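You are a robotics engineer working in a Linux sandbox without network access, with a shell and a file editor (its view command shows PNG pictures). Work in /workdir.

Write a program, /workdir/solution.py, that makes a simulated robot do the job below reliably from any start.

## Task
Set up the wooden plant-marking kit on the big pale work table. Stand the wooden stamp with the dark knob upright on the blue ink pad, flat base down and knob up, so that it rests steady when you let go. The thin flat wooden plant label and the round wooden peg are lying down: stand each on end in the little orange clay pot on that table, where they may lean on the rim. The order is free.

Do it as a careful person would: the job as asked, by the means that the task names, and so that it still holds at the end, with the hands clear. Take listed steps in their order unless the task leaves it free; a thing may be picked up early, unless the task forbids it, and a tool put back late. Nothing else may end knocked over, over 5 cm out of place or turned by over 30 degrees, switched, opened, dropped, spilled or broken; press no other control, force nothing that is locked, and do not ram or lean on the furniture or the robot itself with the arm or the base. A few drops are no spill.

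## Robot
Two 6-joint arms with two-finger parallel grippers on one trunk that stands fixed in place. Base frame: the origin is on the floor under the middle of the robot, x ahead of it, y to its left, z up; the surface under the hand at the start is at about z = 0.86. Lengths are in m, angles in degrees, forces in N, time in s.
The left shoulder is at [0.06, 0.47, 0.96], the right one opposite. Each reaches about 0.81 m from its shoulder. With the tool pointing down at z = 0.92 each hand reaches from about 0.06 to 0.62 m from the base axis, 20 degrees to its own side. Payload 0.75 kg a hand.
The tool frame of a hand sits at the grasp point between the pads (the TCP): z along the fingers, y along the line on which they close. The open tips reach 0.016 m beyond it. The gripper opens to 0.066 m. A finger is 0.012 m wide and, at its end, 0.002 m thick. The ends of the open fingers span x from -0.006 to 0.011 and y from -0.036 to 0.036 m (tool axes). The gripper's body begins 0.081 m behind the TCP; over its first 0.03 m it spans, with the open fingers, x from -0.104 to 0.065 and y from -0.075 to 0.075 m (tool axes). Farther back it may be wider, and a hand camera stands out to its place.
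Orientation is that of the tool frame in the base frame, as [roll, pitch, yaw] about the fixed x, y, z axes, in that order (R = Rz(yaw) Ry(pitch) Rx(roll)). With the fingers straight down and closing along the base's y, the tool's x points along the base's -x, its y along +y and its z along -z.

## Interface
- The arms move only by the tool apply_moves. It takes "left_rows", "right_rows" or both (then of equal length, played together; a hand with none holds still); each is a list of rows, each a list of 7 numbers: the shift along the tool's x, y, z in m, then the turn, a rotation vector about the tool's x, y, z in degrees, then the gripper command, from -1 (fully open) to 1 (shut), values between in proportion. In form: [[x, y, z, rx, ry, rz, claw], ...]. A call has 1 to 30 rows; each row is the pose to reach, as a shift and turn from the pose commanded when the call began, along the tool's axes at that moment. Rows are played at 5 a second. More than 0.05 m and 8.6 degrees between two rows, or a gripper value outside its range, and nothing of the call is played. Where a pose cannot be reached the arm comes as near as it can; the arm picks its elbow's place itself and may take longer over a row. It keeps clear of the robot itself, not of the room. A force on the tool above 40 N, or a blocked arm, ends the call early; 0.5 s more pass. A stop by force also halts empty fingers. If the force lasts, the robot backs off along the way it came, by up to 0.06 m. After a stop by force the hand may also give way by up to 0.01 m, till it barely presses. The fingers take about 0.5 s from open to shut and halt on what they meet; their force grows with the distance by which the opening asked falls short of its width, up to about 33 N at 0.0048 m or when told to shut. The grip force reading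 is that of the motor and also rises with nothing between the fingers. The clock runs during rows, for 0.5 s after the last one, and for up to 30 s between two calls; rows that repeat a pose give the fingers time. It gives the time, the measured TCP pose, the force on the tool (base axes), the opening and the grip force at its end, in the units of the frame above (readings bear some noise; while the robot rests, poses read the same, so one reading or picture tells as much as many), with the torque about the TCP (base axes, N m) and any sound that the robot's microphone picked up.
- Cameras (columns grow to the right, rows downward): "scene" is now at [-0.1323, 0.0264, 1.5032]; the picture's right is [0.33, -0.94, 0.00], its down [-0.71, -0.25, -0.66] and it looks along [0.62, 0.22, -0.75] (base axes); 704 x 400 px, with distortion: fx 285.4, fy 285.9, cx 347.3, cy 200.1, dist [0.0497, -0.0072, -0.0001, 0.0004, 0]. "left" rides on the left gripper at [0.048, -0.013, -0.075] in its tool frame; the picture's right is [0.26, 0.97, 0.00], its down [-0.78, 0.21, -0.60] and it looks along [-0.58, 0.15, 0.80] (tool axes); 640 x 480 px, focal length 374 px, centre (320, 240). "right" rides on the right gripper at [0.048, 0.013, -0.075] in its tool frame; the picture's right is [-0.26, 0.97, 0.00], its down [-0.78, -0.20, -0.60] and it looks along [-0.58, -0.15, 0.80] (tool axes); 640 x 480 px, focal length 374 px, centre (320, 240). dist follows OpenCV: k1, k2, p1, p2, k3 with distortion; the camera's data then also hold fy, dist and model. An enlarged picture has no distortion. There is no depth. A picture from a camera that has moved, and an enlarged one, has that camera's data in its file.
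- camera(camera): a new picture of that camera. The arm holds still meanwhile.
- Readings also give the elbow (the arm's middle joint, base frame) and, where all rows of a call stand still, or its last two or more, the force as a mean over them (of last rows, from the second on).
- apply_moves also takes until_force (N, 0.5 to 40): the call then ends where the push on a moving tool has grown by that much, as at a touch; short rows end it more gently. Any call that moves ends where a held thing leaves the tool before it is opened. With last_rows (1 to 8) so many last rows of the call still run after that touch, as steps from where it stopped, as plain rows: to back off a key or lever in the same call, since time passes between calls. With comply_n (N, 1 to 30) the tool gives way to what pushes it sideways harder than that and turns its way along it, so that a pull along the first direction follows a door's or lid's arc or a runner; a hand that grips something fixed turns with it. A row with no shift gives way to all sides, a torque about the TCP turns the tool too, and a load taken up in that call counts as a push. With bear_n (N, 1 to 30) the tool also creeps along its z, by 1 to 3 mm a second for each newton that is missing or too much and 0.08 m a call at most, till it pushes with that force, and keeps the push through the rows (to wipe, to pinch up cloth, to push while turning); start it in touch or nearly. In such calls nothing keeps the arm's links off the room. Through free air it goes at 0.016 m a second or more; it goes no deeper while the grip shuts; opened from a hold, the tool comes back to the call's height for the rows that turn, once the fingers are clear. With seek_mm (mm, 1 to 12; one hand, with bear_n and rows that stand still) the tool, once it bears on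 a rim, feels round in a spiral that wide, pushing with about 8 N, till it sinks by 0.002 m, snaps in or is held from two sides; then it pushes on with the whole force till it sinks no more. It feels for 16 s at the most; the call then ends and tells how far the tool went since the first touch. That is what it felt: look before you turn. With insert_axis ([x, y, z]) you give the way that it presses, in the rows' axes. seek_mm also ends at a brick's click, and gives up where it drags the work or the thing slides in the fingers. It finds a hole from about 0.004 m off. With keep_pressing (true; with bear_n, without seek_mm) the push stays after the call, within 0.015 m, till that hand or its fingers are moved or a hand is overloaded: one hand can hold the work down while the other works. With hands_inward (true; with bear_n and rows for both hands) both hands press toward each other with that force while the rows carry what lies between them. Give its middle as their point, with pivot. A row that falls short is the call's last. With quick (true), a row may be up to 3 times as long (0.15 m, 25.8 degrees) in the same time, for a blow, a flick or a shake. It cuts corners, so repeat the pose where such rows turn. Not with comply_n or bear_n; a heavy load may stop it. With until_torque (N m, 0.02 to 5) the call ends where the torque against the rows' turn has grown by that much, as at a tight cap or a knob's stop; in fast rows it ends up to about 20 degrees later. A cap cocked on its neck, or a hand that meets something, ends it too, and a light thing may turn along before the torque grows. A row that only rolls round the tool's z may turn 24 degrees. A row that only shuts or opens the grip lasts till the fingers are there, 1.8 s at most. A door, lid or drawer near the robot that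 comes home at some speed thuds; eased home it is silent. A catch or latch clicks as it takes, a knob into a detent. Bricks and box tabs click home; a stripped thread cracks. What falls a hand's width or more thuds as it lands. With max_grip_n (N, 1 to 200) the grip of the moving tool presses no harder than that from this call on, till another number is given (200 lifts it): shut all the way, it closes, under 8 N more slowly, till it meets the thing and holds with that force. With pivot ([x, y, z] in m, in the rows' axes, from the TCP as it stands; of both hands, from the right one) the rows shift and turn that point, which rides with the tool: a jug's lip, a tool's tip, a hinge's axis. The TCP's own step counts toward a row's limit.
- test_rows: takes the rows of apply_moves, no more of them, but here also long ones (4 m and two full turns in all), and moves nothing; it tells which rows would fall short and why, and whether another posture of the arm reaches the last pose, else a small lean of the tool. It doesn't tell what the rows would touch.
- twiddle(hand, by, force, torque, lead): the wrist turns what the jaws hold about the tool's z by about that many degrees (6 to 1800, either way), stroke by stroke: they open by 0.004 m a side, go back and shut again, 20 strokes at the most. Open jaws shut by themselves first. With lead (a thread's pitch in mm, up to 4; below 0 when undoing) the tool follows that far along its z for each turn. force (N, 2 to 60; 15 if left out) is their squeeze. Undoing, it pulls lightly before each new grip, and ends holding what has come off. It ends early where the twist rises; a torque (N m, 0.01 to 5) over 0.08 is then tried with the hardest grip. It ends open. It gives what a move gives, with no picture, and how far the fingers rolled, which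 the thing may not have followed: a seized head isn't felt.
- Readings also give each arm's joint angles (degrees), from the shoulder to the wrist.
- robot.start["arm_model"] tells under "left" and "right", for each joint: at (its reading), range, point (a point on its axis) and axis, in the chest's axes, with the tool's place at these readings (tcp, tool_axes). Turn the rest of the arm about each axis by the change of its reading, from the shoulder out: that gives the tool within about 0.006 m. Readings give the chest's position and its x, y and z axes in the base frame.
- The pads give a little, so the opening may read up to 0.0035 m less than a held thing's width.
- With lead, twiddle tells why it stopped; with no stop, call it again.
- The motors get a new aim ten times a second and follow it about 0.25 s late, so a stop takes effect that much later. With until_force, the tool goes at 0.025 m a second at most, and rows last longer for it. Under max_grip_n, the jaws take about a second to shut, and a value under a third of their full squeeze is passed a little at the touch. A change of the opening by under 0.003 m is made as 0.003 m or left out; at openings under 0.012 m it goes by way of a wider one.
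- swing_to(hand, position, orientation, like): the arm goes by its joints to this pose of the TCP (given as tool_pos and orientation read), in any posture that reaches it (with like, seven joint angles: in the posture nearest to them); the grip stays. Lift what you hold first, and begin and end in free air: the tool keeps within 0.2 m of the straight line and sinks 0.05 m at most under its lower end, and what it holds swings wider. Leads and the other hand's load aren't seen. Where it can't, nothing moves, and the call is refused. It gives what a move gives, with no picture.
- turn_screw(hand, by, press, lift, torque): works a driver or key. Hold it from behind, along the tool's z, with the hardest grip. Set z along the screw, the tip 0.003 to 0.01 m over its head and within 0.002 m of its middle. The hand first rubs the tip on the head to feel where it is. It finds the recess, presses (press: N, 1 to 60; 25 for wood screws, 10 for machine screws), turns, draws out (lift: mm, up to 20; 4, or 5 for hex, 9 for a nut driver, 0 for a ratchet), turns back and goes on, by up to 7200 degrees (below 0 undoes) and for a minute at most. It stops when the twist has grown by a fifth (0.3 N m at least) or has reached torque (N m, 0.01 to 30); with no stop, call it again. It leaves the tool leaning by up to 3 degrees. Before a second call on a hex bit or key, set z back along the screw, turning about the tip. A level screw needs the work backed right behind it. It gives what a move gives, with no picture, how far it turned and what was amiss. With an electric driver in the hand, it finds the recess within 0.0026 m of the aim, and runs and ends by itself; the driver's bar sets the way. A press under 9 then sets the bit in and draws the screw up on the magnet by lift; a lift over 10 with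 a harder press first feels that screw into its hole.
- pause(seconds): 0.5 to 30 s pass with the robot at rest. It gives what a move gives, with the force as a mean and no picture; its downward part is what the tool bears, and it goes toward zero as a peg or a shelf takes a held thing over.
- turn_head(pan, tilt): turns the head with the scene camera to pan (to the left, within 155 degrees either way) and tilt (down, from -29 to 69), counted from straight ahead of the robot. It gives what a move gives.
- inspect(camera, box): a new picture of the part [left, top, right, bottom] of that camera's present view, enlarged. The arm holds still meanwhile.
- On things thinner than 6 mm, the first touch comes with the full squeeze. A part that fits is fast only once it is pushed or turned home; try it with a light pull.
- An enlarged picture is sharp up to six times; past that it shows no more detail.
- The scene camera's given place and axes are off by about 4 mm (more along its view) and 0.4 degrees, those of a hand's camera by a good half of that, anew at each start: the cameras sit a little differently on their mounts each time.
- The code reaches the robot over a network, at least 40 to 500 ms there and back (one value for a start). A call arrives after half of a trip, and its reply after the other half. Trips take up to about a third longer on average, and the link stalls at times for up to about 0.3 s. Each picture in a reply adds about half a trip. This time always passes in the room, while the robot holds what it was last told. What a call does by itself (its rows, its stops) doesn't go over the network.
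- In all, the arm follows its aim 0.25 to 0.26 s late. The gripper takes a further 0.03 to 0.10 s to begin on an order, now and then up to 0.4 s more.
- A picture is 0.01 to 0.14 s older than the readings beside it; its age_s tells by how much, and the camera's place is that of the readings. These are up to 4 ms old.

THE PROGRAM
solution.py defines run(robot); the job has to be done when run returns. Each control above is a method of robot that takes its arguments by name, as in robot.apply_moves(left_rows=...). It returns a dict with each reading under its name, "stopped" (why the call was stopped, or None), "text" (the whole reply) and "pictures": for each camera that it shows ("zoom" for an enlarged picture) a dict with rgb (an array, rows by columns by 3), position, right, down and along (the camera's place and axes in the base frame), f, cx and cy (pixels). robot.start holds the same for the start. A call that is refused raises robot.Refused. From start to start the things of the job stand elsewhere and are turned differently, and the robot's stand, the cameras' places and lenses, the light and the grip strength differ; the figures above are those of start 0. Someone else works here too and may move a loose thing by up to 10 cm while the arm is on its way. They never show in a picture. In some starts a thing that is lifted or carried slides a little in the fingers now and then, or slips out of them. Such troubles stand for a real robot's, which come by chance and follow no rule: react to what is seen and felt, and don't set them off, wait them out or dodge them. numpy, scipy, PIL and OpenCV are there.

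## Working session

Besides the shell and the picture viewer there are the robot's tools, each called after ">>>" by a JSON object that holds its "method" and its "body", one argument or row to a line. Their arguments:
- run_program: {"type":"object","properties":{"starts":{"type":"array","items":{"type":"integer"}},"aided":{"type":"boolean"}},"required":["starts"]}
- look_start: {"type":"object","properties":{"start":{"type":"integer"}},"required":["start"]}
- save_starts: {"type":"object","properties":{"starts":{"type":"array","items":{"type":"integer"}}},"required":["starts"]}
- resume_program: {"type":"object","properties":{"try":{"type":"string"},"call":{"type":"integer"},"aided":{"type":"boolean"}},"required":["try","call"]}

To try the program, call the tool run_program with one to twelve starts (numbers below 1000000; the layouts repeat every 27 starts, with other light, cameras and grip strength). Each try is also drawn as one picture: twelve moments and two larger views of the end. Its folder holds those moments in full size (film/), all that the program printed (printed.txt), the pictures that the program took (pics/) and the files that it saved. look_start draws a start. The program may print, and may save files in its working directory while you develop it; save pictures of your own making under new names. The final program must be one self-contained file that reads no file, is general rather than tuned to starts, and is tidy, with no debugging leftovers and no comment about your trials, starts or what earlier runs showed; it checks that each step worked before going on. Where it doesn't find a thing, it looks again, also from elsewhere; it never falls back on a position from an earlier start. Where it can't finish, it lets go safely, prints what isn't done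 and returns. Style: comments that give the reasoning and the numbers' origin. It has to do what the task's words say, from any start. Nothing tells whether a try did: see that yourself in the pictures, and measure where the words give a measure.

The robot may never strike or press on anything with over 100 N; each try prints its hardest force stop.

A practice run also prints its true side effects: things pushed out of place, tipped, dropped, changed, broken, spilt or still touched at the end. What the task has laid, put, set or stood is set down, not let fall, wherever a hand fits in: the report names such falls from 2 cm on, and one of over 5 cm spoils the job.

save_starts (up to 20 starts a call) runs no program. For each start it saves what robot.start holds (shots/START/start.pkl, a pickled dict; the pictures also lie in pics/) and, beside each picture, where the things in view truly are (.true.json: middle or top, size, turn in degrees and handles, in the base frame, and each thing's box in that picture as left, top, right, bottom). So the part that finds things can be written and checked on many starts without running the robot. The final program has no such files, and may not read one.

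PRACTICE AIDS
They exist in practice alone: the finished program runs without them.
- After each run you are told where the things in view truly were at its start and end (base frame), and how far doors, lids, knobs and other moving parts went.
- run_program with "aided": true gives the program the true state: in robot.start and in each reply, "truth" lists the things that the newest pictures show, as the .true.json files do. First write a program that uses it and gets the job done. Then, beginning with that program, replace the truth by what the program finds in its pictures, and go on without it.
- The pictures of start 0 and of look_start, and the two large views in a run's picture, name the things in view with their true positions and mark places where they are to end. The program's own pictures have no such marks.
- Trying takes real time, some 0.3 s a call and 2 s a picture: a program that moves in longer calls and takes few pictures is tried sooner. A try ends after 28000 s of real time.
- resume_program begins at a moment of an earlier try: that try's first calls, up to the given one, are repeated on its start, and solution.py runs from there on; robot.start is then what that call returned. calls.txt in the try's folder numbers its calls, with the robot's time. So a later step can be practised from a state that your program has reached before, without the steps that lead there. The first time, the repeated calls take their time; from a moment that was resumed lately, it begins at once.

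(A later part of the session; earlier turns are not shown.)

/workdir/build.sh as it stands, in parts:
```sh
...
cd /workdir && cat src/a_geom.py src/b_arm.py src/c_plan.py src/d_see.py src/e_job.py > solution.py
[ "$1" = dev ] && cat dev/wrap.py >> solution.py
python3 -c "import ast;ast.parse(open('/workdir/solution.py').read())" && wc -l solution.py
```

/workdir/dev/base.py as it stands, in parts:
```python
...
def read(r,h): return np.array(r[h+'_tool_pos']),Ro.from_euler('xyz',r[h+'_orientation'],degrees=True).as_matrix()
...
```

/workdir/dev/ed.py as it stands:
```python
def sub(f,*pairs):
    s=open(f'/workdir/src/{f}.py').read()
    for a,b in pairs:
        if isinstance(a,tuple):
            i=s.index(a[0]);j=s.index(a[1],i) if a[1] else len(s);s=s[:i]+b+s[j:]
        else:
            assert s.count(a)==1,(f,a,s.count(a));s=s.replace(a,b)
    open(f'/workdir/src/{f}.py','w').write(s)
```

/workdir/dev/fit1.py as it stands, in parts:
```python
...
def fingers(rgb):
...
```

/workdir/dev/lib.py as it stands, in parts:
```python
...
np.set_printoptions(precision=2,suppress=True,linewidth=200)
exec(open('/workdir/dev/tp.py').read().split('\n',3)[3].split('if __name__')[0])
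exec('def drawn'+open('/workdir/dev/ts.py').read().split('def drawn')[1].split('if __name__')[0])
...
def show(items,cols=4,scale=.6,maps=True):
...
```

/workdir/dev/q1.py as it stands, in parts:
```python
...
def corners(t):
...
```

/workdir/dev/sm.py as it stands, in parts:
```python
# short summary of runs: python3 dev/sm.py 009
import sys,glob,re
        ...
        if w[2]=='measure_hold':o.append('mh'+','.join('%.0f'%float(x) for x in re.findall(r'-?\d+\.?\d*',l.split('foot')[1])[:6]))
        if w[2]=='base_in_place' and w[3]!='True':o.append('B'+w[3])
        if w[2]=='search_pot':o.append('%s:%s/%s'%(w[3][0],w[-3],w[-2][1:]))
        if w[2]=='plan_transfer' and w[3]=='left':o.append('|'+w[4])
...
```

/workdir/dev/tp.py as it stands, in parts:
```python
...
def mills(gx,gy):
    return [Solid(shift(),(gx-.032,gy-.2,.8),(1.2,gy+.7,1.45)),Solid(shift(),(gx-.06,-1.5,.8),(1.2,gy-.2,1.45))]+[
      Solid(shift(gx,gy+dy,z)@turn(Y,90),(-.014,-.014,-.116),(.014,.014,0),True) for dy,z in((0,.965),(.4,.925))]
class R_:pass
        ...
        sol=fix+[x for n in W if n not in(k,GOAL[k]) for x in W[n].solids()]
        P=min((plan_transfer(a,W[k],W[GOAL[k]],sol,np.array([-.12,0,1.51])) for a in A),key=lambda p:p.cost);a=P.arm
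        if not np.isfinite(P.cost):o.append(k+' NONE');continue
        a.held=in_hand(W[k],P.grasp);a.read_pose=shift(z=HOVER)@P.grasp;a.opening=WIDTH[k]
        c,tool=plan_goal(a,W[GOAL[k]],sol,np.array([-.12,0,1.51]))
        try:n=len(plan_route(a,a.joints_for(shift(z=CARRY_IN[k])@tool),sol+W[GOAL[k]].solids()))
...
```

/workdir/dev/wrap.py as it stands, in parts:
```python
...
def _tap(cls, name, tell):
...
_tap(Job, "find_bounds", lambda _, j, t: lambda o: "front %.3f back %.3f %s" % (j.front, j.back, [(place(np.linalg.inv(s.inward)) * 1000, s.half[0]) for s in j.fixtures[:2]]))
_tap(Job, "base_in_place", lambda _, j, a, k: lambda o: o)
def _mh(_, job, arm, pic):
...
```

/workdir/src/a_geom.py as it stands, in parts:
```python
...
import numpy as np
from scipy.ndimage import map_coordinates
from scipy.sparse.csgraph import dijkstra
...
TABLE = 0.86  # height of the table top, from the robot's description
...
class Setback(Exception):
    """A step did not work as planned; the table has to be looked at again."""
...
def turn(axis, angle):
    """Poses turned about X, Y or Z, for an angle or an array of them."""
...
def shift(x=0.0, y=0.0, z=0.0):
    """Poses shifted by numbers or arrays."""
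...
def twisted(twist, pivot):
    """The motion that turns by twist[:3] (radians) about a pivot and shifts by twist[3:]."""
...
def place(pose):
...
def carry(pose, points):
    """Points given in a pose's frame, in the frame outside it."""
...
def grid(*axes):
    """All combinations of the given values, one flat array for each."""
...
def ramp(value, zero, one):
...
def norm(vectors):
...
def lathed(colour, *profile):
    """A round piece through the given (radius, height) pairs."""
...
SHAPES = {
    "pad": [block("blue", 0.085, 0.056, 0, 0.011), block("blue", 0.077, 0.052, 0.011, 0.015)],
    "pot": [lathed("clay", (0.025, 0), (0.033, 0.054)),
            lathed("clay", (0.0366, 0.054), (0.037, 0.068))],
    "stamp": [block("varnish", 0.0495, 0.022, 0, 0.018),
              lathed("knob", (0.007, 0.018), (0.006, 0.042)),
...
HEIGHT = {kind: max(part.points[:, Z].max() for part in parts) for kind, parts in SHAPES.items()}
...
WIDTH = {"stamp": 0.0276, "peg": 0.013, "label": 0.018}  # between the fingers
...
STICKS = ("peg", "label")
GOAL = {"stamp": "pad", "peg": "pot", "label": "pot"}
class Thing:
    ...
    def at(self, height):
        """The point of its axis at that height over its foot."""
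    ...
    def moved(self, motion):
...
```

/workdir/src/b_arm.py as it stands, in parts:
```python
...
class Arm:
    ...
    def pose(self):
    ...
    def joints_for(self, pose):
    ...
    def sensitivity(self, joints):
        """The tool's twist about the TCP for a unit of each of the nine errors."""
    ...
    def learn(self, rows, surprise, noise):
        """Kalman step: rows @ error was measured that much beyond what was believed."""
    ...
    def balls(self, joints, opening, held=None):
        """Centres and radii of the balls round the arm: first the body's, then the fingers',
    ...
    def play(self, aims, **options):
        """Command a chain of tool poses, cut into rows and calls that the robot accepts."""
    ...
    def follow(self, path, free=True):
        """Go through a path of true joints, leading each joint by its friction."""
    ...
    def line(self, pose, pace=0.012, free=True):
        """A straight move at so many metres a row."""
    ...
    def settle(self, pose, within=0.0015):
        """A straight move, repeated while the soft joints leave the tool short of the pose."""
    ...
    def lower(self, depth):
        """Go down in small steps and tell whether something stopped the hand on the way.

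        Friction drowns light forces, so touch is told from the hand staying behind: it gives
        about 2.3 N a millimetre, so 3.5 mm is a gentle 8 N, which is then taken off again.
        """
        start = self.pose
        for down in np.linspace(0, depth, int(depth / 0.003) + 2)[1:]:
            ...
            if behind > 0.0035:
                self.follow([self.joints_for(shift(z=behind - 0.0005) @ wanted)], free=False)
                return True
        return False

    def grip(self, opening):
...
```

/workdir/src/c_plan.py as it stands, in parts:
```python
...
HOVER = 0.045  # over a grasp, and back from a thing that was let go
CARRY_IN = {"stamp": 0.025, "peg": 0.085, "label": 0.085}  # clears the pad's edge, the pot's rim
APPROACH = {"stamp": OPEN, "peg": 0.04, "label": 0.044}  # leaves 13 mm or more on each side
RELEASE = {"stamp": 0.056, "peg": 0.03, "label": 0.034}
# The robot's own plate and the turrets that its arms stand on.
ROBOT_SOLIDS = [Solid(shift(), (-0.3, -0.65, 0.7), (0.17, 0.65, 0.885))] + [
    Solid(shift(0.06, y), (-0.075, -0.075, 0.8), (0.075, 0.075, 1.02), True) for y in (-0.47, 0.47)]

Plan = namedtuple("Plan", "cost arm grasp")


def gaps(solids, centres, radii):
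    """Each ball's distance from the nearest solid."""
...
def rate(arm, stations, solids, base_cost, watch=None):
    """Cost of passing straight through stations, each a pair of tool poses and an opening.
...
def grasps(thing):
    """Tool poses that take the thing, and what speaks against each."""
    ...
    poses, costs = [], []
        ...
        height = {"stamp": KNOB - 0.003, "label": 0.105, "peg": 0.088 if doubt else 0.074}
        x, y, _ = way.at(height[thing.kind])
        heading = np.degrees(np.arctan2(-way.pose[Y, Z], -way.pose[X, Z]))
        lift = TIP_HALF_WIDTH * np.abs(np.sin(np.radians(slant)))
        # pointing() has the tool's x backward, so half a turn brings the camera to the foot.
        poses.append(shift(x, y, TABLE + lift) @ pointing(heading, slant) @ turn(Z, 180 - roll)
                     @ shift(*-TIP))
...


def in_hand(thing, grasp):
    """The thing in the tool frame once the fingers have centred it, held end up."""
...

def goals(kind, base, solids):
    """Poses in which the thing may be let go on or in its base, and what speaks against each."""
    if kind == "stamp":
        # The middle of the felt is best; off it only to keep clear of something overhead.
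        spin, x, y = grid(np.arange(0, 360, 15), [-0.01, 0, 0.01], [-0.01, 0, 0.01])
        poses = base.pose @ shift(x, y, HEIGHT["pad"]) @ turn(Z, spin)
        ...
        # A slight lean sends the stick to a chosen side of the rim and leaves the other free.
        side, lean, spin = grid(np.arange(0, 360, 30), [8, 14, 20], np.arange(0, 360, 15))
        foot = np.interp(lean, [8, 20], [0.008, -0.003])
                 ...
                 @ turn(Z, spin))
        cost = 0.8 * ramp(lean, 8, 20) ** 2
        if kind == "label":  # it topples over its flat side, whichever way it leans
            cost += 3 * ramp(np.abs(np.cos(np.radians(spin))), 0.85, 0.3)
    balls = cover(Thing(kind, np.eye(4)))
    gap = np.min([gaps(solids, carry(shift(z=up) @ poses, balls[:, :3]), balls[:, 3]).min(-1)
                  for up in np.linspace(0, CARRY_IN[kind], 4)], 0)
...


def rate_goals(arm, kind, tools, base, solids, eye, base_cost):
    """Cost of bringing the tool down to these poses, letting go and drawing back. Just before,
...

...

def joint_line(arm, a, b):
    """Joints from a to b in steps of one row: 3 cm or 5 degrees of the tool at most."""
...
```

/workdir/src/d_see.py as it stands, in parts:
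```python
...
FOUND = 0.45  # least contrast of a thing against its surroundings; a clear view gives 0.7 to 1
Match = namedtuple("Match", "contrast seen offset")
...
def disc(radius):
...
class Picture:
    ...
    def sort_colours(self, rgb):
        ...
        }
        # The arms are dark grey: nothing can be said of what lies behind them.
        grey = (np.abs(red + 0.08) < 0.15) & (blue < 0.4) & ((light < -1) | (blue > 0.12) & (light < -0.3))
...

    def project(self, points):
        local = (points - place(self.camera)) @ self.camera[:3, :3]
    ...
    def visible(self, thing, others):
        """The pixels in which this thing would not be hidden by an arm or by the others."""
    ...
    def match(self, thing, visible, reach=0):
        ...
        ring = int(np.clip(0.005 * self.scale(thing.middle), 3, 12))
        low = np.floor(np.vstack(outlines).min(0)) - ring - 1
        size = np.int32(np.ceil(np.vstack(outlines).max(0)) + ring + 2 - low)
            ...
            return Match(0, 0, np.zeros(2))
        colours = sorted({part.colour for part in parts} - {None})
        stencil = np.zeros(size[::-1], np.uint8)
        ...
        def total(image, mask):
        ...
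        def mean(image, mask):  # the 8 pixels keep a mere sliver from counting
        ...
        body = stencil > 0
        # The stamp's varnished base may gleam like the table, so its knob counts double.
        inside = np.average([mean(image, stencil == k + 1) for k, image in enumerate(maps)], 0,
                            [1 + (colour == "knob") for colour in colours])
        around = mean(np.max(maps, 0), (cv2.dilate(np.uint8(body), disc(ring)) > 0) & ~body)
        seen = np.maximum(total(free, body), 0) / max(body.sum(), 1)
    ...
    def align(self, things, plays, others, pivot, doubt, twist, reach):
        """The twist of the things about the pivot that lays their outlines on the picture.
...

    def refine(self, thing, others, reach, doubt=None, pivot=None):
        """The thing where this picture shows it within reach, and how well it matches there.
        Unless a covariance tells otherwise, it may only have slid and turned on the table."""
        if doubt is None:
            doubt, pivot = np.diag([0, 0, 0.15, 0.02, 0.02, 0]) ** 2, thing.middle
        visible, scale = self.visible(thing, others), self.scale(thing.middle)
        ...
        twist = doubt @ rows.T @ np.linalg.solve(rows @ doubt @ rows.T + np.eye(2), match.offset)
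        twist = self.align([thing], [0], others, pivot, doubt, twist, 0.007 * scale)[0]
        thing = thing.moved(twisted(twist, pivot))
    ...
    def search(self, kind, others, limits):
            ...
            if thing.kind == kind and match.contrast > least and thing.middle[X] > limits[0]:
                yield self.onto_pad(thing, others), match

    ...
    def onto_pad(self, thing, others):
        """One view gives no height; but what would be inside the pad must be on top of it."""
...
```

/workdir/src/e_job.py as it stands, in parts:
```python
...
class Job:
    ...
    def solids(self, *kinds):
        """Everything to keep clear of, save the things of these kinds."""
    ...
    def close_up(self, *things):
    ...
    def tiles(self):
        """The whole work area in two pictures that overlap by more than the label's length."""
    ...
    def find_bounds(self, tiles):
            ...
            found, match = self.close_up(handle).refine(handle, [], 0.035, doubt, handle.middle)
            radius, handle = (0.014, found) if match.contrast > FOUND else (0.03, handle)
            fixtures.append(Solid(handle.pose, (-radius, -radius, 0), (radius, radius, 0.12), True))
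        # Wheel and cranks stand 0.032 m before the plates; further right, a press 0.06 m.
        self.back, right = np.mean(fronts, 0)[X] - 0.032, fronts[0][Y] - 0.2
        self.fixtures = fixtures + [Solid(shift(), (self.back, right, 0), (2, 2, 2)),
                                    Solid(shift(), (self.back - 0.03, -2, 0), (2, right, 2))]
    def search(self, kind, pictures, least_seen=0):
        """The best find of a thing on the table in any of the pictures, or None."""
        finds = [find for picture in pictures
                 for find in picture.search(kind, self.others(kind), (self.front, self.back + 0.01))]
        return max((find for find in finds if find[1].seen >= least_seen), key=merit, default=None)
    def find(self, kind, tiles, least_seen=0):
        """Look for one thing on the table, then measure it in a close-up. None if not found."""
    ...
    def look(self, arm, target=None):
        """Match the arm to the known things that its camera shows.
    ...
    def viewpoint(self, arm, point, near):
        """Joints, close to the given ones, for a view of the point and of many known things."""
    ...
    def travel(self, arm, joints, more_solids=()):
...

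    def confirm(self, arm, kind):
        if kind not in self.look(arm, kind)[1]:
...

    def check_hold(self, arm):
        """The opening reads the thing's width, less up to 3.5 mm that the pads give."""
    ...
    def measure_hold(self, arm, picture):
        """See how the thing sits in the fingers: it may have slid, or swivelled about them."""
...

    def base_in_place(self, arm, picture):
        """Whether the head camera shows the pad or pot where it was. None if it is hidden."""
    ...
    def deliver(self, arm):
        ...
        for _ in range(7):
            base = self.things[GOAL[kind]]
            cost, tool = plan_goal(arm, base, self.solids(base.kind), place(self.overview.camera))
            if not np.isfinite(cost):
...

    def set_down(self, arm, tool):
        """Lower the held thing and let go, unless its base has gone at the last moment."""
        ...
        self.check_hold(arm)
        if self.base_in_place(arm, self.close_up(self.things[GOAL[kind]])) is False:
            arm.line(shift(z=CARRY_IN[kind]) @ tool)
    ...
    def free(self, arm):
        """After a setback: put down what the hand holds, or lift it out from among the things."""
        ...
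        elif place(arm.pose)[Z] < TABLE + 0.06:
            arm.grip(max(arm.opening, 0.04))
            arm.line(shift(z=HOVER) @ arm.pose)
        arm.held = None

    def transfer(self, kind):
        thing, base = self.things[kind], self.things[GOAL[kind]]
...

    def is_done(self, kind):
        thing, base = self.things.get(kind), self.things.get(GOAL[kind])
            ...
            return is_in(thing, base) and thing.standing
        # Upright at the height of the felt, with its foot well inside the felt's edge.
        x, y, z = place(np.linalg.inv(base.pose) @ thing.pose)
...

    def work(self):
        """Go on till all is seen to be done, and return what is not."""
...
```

```bash
cd /workdir; cat > /tmp/e.py <<'E'
exec(open('dev/ed.py').read())
sub('a_geom',
('from scipy.ndimage import map_coordinates','from scipy.ndimage import binary_closing, label, map_coordinates'))
sub('b_arm',
('''                self.follow([self.joints_for(shift(z=behind - 0.0005) @ wanted)], free=False)
''','''                self.play([shift(z=behind) @ self.aim])
'''))
sub('d_see',
(('        # The arms are dark grey','    def project'),
'''        # The arms are dark grey and reach in from the picture's edge; what they hide is unknown.
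        grey = (np.abs(red + 0.08) < 0.15) & (blue < 0.4) & ((light < -1) | (blue > 0.12) & (light < -0.3))
        blobs = label(cv2.dilate(cv2.morphologyEx(np.uint8(grey), cv2.MORPH_OPEN, disc(3)), disc(4)))[0]
        at_edge = np.r_[blobs[0], blobs[-1], blobs[:, 0], blobs[:, -1]]
        self.free = np.uint8(~np.isin(blobs, at_edge[at_edge > 0]))
        self.free[[0, -1]] = self.free[:, [0, -1]] = 0

'''),
(('        low = np.floor(np.vstack(outlines)','        colours = sorted('),
'''        corners = np.clip(np.vstack(outlines), -200, self.size + 200)
        low = np.floor(corners.min(0)) - ring - 1
        size = np.int32(np.ceil(corners.max(0)) + ring + 2 - low)
        if (low + size < 0).any() or (low > self.size).any():
            return Match(0, 0, np.zeros(2))
'''),
(("        # The stamp's varnished base may gleam","        around = mean("),
'''        # A colour counts as far as its part is in view; the stamp's knob double, because its
        # varnished base may gleam like the table.
        patches = [stencil == k + 1 for k in range(len(colours))]
        weights = [(1 + (colour == "knob")) * ramp(total(free, patch) / (patch.sum() + 1), 0, 0.3) + 1e-3
                   for colour, patch in zip(colours, patches)]
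        inside = np.average(list(map(mean, maps, patches)), 0, weights)
'''),
('''    def refine(self''','''    def slide(self, stick, visible):
        """How far a lying stick has to be moved along itself to end where its colour ends.
        Its outline tells that badly when one end is hidden."""
        length = HEIGHT[stick.kind]
        across, along = np.meshgrid(np.linspace(-0.008, 0.008, 7), np.arange(-0.1, length + 0.1, 0.001))
        probes = self.project(carry(stick.pose, np.stack([0 * along, across, along], -1))).T[::-1]
        in_view = map_coordinates(visible, probes, order=0).all(0)
        colour = map_coordinates(self.colours[SHAPES[stick.kind][0].colour], probes, order=1)
        coloured = binary_closing(in_view & (np.sort(colour, 0)[-2] > 0.4), np.ones(6))
        along, runs = along[:, 0], label(coloured)[0]
        overlap = runs[coloured & (along > 0) & (along < length)]
        if len(overlap) < 20:
            return 0.0
        first, last = np.flatnonzero(runs == np.bincount(overlap).argmax())[[0, -1]]
        most, least = along[first], along[last] - length
        ends = [most] * bool(in_view[first - 3]) + [least] * bool(in_view[(last + 3) % len(along)])
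        if least - most > 0.012 or (len(ends) == 2 and most - least > 0.012):
            return 0.0  # that stretch is not the stick's length, so it tells nothing
        return np.mean(ends) if ends else np.clip(0, least, most)

    def refine(self'''),
('''        if doubt is None:
            doubt, pivot''','''        on_table = doubt is None
        if on_table:
            doubt, pivot'''),
('''        twist = self.align([thing], [0], others''','''        if on_table and thing.kind in STICKS:
            twist[3:] += thing.pose[:3, Z] * self.slide(thing.moved(twisted(twist, pivot)), visible)
        twist = self.align([thing], [0], others'''),
('''                yield self.onto_pad(thing, others), match''','''                yield self.onto_pad(thing, others), match'''))
sub('c_plan',
('(0.17, 0.65, 0.885))]','(0.17, 0.65, 0.84))]'),
('''Plan = namedtuple("Plan", "cost arm grasp")
''','''SIDES = np.arange(0, 360, 30)  # round the pot, where a stick may lean

# Where a thing is to go: its base, the solids round that, the head camera's place,
# and a cost for each of the SIDES.
Site = namedtuple("Site", "base solids eye side_costs")
Plan = namedtuple("Plan", "cost arm grasp goal_costs")
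'''),
('''        x, y, _ = way.at(height[thing.kind])
''','''        x, y, z = way.at(height[thing.kind])
        floor = max(TABLE, z - {"stamp": 0.0138, "label": 0.002, "peg": 0.007}[thing.kind])
'''),
('shift(x, y, TABLE + lift)','shift(x, y, floor + lift)'),
('''def goals(kind, base, solids):
    """Poses in which the thing may be let go on or in its base, and what speaks against each."""
''','''def goals(kind, site):
    """Poses in which the thing may be let go on or in its base, and what speaks against each."""
    base = site.base
'''),
('[-0.01, 0, 0.01], [-0.01, 0, 0.01])','[-0.01, 0, 0.01], np.linspace(-0.014, 0.014, 5))'),
('grid(np.arange(0, 360, 30), [8, 14, 20]','grid(SIDES, [8, 14, 20]'),
('''        cost = 0.8 * ramp(lean, 8, 20) ** 2
''','''        cost = 0.8 * ramp(lean, 8, 20) ** 2 + np.interp(side, SIDES, site.side_costs)
'''),
('gaps(solids, carry(shift(z=up)','gaps(site.solids, carry(shift(z=up)'),
(('def rate_goals','def joint_line'),
'''def rate_goals(arm, kind, tools, site, base_cost):
    """Cost of bringing the tool down to these poses, letting go and drawing back. Just before,
    the head camera should see the base, and over the pot the stick as well."""
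    marks = SHAPES[site.base.kind][1].points
    if kind in STICKS:
        marks = np.r_[marks[20::4], [(0, 0, z) for z in (0.02, 0.1, 0.13, 0.16)]]
    stations = [(shift(z=CARRY_IN[kind]) @ tools, WIDTH[kind]),
                (shift(z=CARRY_IN[kind] / 2) @ tools, WIDTH[kind]),
                (tools, RELEASE[kind]), (tools @ shift(z=-HOVER), RELEASE[kind])]
    return rate(arm, stations, site.solids + site.base.solids(), base_cost,
                (site.eye, carry(site.base.pose, marks)))


def plan_transfer(arm, thing, site, tries=0):
    """The best grasp for this arm, given that it must also set the thing on or in its base."""
    kind = thing.kind
    poses, cost = grasps(thing)
    # After a try that failed, chance has a say, so that the same mistake is not made again.
    cost = cost + min(tries, 3) * np.random.default_rng(tries).random(len(cost))
    cost = rate(arm, [(shift(z=HOVER) @ poses, APPROACH[kind]), (poses, APPROACH[kind])],
                site.solids + site.base.solids(), cost)
    ends, end_cost = goals(kind, site)
    tools = ends @ np.array([np.linalg.inv(in_hand(thing, pose).pose) for pose in poses])[:, None]
    swing = np.abs(arm.joints_for(tools) - arm.joints_for(poses)[:, None]).max(-1)
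    cost = rate_goals(arm, kind, tools, site, cost[:, None] + end_cost + swing / 200)
    return Plan(cost.min(), arm, poses[cost.min(1).argmin()], cost.min(0))


def sides_taken(plans):
    """What it costs the label, by these plans for it, if the peg leans to each of the SIDES."""
    own = np.min([plan.goal_costs.reshape(len(SIDES), -1).min(1) for plan in plans], 0)
    apart = np.abs((SIDES[:, None] - SIDES + 180) % 360 - 180)
    cost = (np.minimum(own, 50) + 6 * ramp(apart, 170, 0) ** 2).min(1)
    return cost - cost.min()


def plan_goal(arm, site):
    """The best tool pose for letting go of the held thing, as it now sits in the fingers."""
    ends, cost = goals(arm.held.kind, site)
    tools = ends @ np.linalg.inv(arm.held.pose)
    swing = np.abs(arm.joints_for(tools) - arm.joints).max(-1)
    cost = rate_goals(arm, arm.held.kind, tools, site, cost + swing / 100)
    return cost.min(), tools[cost.argmin()]


'''))
sub('e_job',
(('    def confirm','    def check_hold'),
'''    def in_place(self, thing, picture, arm):
        """Whether the head camera shows the thing where it was. None if it is hidden."""
        others = self.others() + ([arm.held.moved(arm.pose)] if arm.held else [])
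        found, match = picture.refine(thing, others, 0.01)
        if match.contrast > FOUND:
            return bool(norm(found.middle - thing.middle) < 0.006)
        return False if match.seen > 0.4 else None

    def confirm(self, arm, kind):
        """See that the thing is still there, and return how far the grasp has to follow it."""
        thing = self.things[kind]
        picture, seen = self.look(arm, kind)
        slide = picture.slide(thing, picture.visible(thing, self.others())) if kind in STICKS else 0
        if kind in seen and abs(slide) < 0.025:
            # Under 6 mm is more likely the slant of the view than a misplaced end.
            motion = shift(*thing.pose[:3, Z] * slide * (abs(slide) > 0.006))
            self.things[kind] = thing.moved(motion)
            return motion
        if self.in_place(thing, self.close_up(thing), arm):
            return shift()
        raise Setback(f"the {kind} is not where it was")

    def pick(self, arm, kind, grasp):
        thing = self.things[kind]
        self.travel(arm, self.viewpoint(arm, thing.middle, arm.joints_for(shift(z=HOVER) @ grasp)))
        grasp = self.confirm(arm, kind) @ grasp
        self.travel(arm, arm.joints_for(shift(z=HOVER) @ grasp))
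        arm.grip(APPROACH[kind])
        grasp = self.confirm(arm, kind) @ grasp
        arm.settle(shift(z=0.02) @ grasp, 0.003)
        grasp = self.confirm(arm, kind) @ grasp
        if thing.standing:
            arm.settle(grasp)
        else:
            # The label is but 4 mm thick, so the fingertips feel for the table first.
            arm.settle(shift(z=0.014) @ grasp)
            arm.line(shift(z=0.008) @ grasp)
            if arm.lower(0.02):
                too_high = place(arm.pose)[Z] - place(grasp)[Z]
                if abs(too_high) < 0.007:  # more is no error of the arm: the tips met something else
                    arm.learn(arm.sensitivity(arm.joints)[5:], [-too_high], np.eye(1) * 0.001 ** 2)
            else:  # this end juts out over an edge
                arm.settle(shift(z=-0.004) @ grasp)
        arm.grip(0)
        arm.held, arm.taken_at = in_hand(self.things.pop(kind), arm.pose), arm.pose
        self.carried.add(kind)
        self.check_hold(arm)
        arm.line(shift(z=HOVER) @ grasp, 0.008)
        self.check_hold(arm)

'''),
(('    def base_in_place','    def set_down'),
'''    def site(self, kind, side_costs=np.zeros(len(SIDES))):
        return Site(self.things[GOAL[kind]], self.solids(kind, GOAL[kind]),
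                    place(self.overview.camera), side_costs)

    def deliver(self, arm, side_costs):
        """Carry the held thing to its base and set it down."""
        kind, just_found = arm.held.kind, False
        for _ in range(7):
            base = self.things[GOAL[kind]]
            cost, tool = plan_goal(arm, self.site(kind, side_costs))
            if not np.isfinite(cost):
                break
            self.travel(arm, arm.joints_for(shift(z=CARRY_IN[kind]) @ tool))
            self.check_hold(arm)
            planned = arm.held.moved(tool)
            seen_by_hand = base.kind in self.look(arm, base.kind)[1]
            picture = self.close_up(base, arm.held.moved(arm.pose))
            in_place = self.in_place(base, picture, arm)
            if in_place or (in_place is None and (seen_by_hand or just_found)):
                self.measure_hold(arm, picture)
                now = arm.held.moved(tool)
                if norm(now.at(0) - planned.at(0)) > 0.015 or abs(now.lean - planned.lean) > 6:
                    continue  # it sits so differently in the fingers that the plan is void
                if self.set_down(arm, shift(*planned.at(0) - now.at(0)) @ tool):
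                    return
            self.find_base_again(arm, base)
            just_found = True
        raise Setback(f"the {kind} cannot be brought to the {GOAL[kind]}")

    def find_base_again(self, arm, base):
        """Take the held thing aside, out of the head camera's way, and look for its base."""
        x, y, spin = grid(*[np.arange(-0.24, 0.25, 0.04)] * 2, [-50, -25, 0, 25, 50])
        poses = shift(x, y, 0.03) @ shift(*place(arm.pose)) @ turn(Z, spin) @ shift(*-place(arm.pose)) @ arm.pose
        # It may have been moved by 0.1 m, so all that lies so far round it should show.
        around = carry(base.pose, np.r_[lathed("", (0.13, 0), (0.06, 0.03)).points])
        shows = in_view(place(self.overview.camera), around, *arm.balls(arm.joints_for(poses), arm.opening))
        cost = 20 * (~shows).mean(-1) + 4 * np.hypot(x, y) + np.abs(spin) / 100
        cost += 10 * ramp(place(poses)[:, X], self.front + 0.08, self.front)  # stay over the table
        cost = rate(arm, [(poses, arm.opening)], self.solids(), cost)
        self.travel(arm, arm.joints_for(poses[cost.argmin()]))
        self.check_hold(arm)
        found = self.find(base.kind, self.tiles(), 0.75)
        if found is None:
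            raise Setback(f"the {base.kind} is not in sight")
        potted = [kind for kind in STICKS if base.kind == "pot" and self.is_done(kind)]
        self.things[base.kind] = found
        for kind in potted:
            self.things[kind] = self.things[kind].moved(shift(*found.middle - base.middle))

'''),
('''        if self.base_in_place(arm, self.close_up(self.things[GOAL[kind]])) is False:''',
'''        base = self.things[GOAL[kind]]
        if self.in_place(base, self.close_up(base), arm) is False:'''),
('''            arm.grip(max(arm.opening, 0.04))
''',''),
(('    def transfer','    def is_done'),
'''    def plans(self, kind, site):
        return [plan_transfer(arm, self.things[kind], site, self.tries[arm.side, kind])
                for arm in self.arms]

    def transfer(self, kind):
        site = self.site(kind)
        if kind == "peg" and "label" in self.things and not self.is_done("label"):
            # The label is harder to bring in, so the peg leaves it the best side of the pot.
            site = self.site(kind, sides_taken(self.plans("label", self.site("label"))))
        cost, arm, grasp, _ = min(self.plans(kind, site), key=lambda plan: plan.cost)
        self.tries[arm.side, kind] += 1
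        if not np.isfinite(cost):
            raise Setback(f"neither arm can bring the {kind} to the {GOAL[kind]}")
        self.pick(arm, kind, grasp)
        self.deliver(arm, site.side_costs)

'''),
(("        # Upright at the height of the felt","    def work"),
'''        # Upright at the height of the felt, with its whole sole on the pad.
        sole = carry(np.linalg.inv(base.pose) @ thing.pose, SHAPES["stamp"][0].points[::2])
        spare = SHAPES["pad"][0].points.max(0) - np.abs(sole)
        return thing.lean < 10 and spare[:, :2].min() > -0.003 and sole[:, Z].min() > HEIGHT["pad"] / 2

'''),
('radius, handle = (0.014, found)','radius, handle = (0.017, found)'),
('(-radius, -radius, 0), (radius, radius, 0.12)','(-radius, -radius, -0.005), (radius, radius, 0.12)'),
('''        # Wheel and cranks stand 0.032 m before the plates; further right, a press 0.06 m.
        self.back, right = np.mean(fronts, 0)[X] - 0.032,''','''        # Wheel and cranks stand 0.032 m before the plates; further right, a press 0.06 m.
        # All are taken 5 mm larger than they are: better to brush the kit than a machine.
        self.back, right = np.mean(fronts, 0)[X] - 0.037,'''),
('self.back + 0.01)','self.back + 0.015)'))
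s=open('dev/wrap.py').read()
s=s.replace('_tap(Job, "base_in_place", lambda _, j, a, k: lambda o: o)','_tap(Job, "in_place", lambda _, j, t, p, a: lambda o: "%s %s" % (o, t.kind))\n_tap(Job, "confirm", lambda _, j, a, k: lambda o: place(o) * 1000)')
open('dev/wrap.py','w').write(s)
s=open('dev/sm.py').read().replace("'base_in_place'","'in_place'").replace("        if w[2]=='search_pot'","        if w[2]=='confirm' and re.search('[1-9]',l.split('confirm')[1]):o.append('SL'+l.split('confirm')[1].replace(' ',''))\n        if w[2]=='search_pot'");open('dev/sm.py','w').write(s)
s=open('dev/tp.py').read()
s=s.replace("P=min((plan_transfer(a,W[k],W[GOAL[k]],sol,np.array([-.12,0,1.51])) for a in A),key=lambda p:p.cost)","eye=np.array([-.12,0,1.51]);S=Site(W[GOAL[k]],sol,eye,np.zeros(12))\n        if k=='peg':S=S._replace(side_costs=sides_taken([plan_transfer(a,W['label'],S._replace(solids=fix+[x for n in('pad','stamp') for x in W[n].solids()])) for a in A]))\n        P=min((plan_transfer(a,W[k],S) for a in A),key=lambda p:p.cost)").replace("plan_goal(a,W[GOAL[k]],sol,np.array([-.12,0,1.51]))","plan_goal(a,S)").replace("gx-.032","gx-.037").replace("gx-.06","gx-.067").replace("(-.014,-.014,-.116),(.014,.014,0)","(-.017,-.017,-.125),(.017,.017,0)")
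open('dev/tp.py','w').write(s)
E
python3 /tmp/e.py; (python3 dev/tp.py $(seq 0 13) > /tmp/p1 & python3 dev/tp.py $(seq 14 26) > /tmp/p2; wait; cat /tmp/p1 /tmp/p2)
```

```text
0 sta l  c0.5 t40>40 ln 0 n20 | peg r  c1.9 t20>62 ln 8 n18 x+1 | lab r  c2.6 t20>78 ln 8 n38 x+1 3s
1 sta l  c0.3 t20>20 ln 0 n11 | peg r  c1.6 t28>54 ln 8 n21 x+1 | lab r  c3.4 t20>78 ln 8 n38 x-1 3s
2 sta l  c0.1 t10>10 ln 0 n 5 | peg lR c2.0 t10>72 ln 8 n24 x+1 | lab l  c2.2 t28>70 ln 8 n26 x+1 3s
3 sta l  c0.2 t10>10 ln 0 n 5 | peg lR c2.0 t28>54 ln 8 n19 x+1 | lab lR c3.8 t20>62 ln 8 n27 x+1 3s
4 sta l  c0.5 t40>40 ln 0 n19 | peg lR c1.7 t20>62 ln 8 n23 x+1 | lab l  c2.8 t28>54 ln 8 n22 x+1 3s
5 sta l  c0.2 t20>20 ln 0 n14 | peg lR c1.8 t20>62 ln 8 n31 x+1 | lab l  c2.3 t35>63 ln 8 n24 x+1 3s
6 sta l  c0.5 t40>40 ln 0 n17 | peg r  c1.7 t28>70 ln 8 n23 x+1 | lab l  c2.4 t28>70 ln 8 n37 x+1 3s
7 sta l  c0.2 t20>20 ln 0 n 8 | peg r  c1.6 t20>62 ln 8 n23 x+1 | lab r  c2.5 t 0>98 ln 8 n32 x+1 3s
8 sta l  c0.3 t30>30 ln 0 n11 | peg l  c1.7 t20>62 ln 8 n23 x+1 | lab l  c2.2 t28>54 ln 8 n20 x+1 3s
9 sta l  c0.2 t10>10 ln 0 n 8 | peg rR c1.8 t20>62 ln 8 n27 x+1 | lab lR c3.9 t28>54 ln 8 n35 x+1 4s
10 sta l  c0.2 t20>20 ln 0 n 7 | peg rR c1.9 t20>62 ln 8 n29 x+1 | lab rR c3.4 t10>88 ln 8 n29 x+1 3s
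11 sta l  c0.1 t10>10 ln 0 n 9 | peg rR c3.0 t10>87 ln 8 n35 x+1 | lab rR c3.8 t35>47 ln 8 n28 x+1 3s
12 sta l  c0.2 t10>10 ln 0 n12 | peg rR c1.7 t10>72 ln 8 n27 x+1 | lab lR c3.3 t28>54 ln 8 n21 x+1 3s
13 sta l  c0.4 t40>40 ln 0 n12 | peg r  c2.0 t28>70 ln 8 n25 x+1 | lab r  c3.1 t35>47 ln 8 n28 x+1 3s
14 sta l  c0.3 t10>10 ln 0 n13 | peg r  c2.5 t35>48 ln 8 n23 x+1 | lab r  c3.0 t28>69 ln 8 n28 x+1 2s
15 sta l  c0.5 t20>20 ln 0 n12 | peg l  c1.9 t20>62 ln 8 n20 x+1 | lab l  c2.2 t20>78 ln 8 n27 x+1 3s
16 sta l  c0.2 t10>10 ln 0 n 5 | peg r  c4.6 t35>53 ln 8 n28 x+1 | lab r  c5.2 t35>62 ln 8 n40 x+1 3s
17 sta l  c2.7 t20>20 ln 0 n15 | peg r  c1.7 t20>62 ln 8 n26 x+1 | lab l  c3.6 t28>54 ln 8 n32 x+1 3s
18 sta l  c0.4 t10>10 ln 0 n10 | peg lR c1.8 t20>62 ln 8 n27 x+1 | lab l  c2.1 t20>78 ln 8 n26 x+1 3s
19 sta l  c0.4 t10>10 ln 0 n15 | peg rR c2.6 t28>54 ln 8 n30 x+1 | lab l  c3.1 t28>69 ln 8 n28 x+1 3s
20 sta r  c0.1 t30>30 ln 0 n 6 | peg rR c2.0 t10>72 ln 8 n21 x+1 | lab r  c3.0 t20>78 ln 8 n46 x+1 4s
21 sta l  c0.2 t20>20 ln 0 n 8 | peg lR c7.4 t28>68 ln 8 n30 x-1 | lab l  c8.8 t28>76 ln14 n31 x+1 3s
22 sta l  c13.5 t70>70 ln 0 n35 | peg rR c1.7 t10>72 ln 8 n21 x+1 | lab r  c2.6 t28>54 ln 8 n26 x+1 3s
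23 sta l  c0.3 t10>10 ln 0 n 8 | peg r  c2.0 t10>72 ln 8 n26 x+1 | lab r  c3.1 t20>62 ln 8 n25 x+1 3s
24 sta l  c0.2 t30>30 ln 0 n15 | peg lR c2.2 t10>72 ln 8 n28 x+1 | lab l  c3.0 t20>78 ln 8 n44 x+1 3s
25 sta l  c0.2 t10>10 ln 0 n10 | peg r  c2.4 t28>54 ln 8 n33 x+1 | lab l  c3.4 t10>87 ln 8 n27 x+1 3s
26 sta l  c0.3 t30>30 ln 0 n11 | peg rR c2.5 t10>72 ln 8 n24 x+1 | lab l  c2.9 t28>55 ln 8 n31 x+1 2s
```

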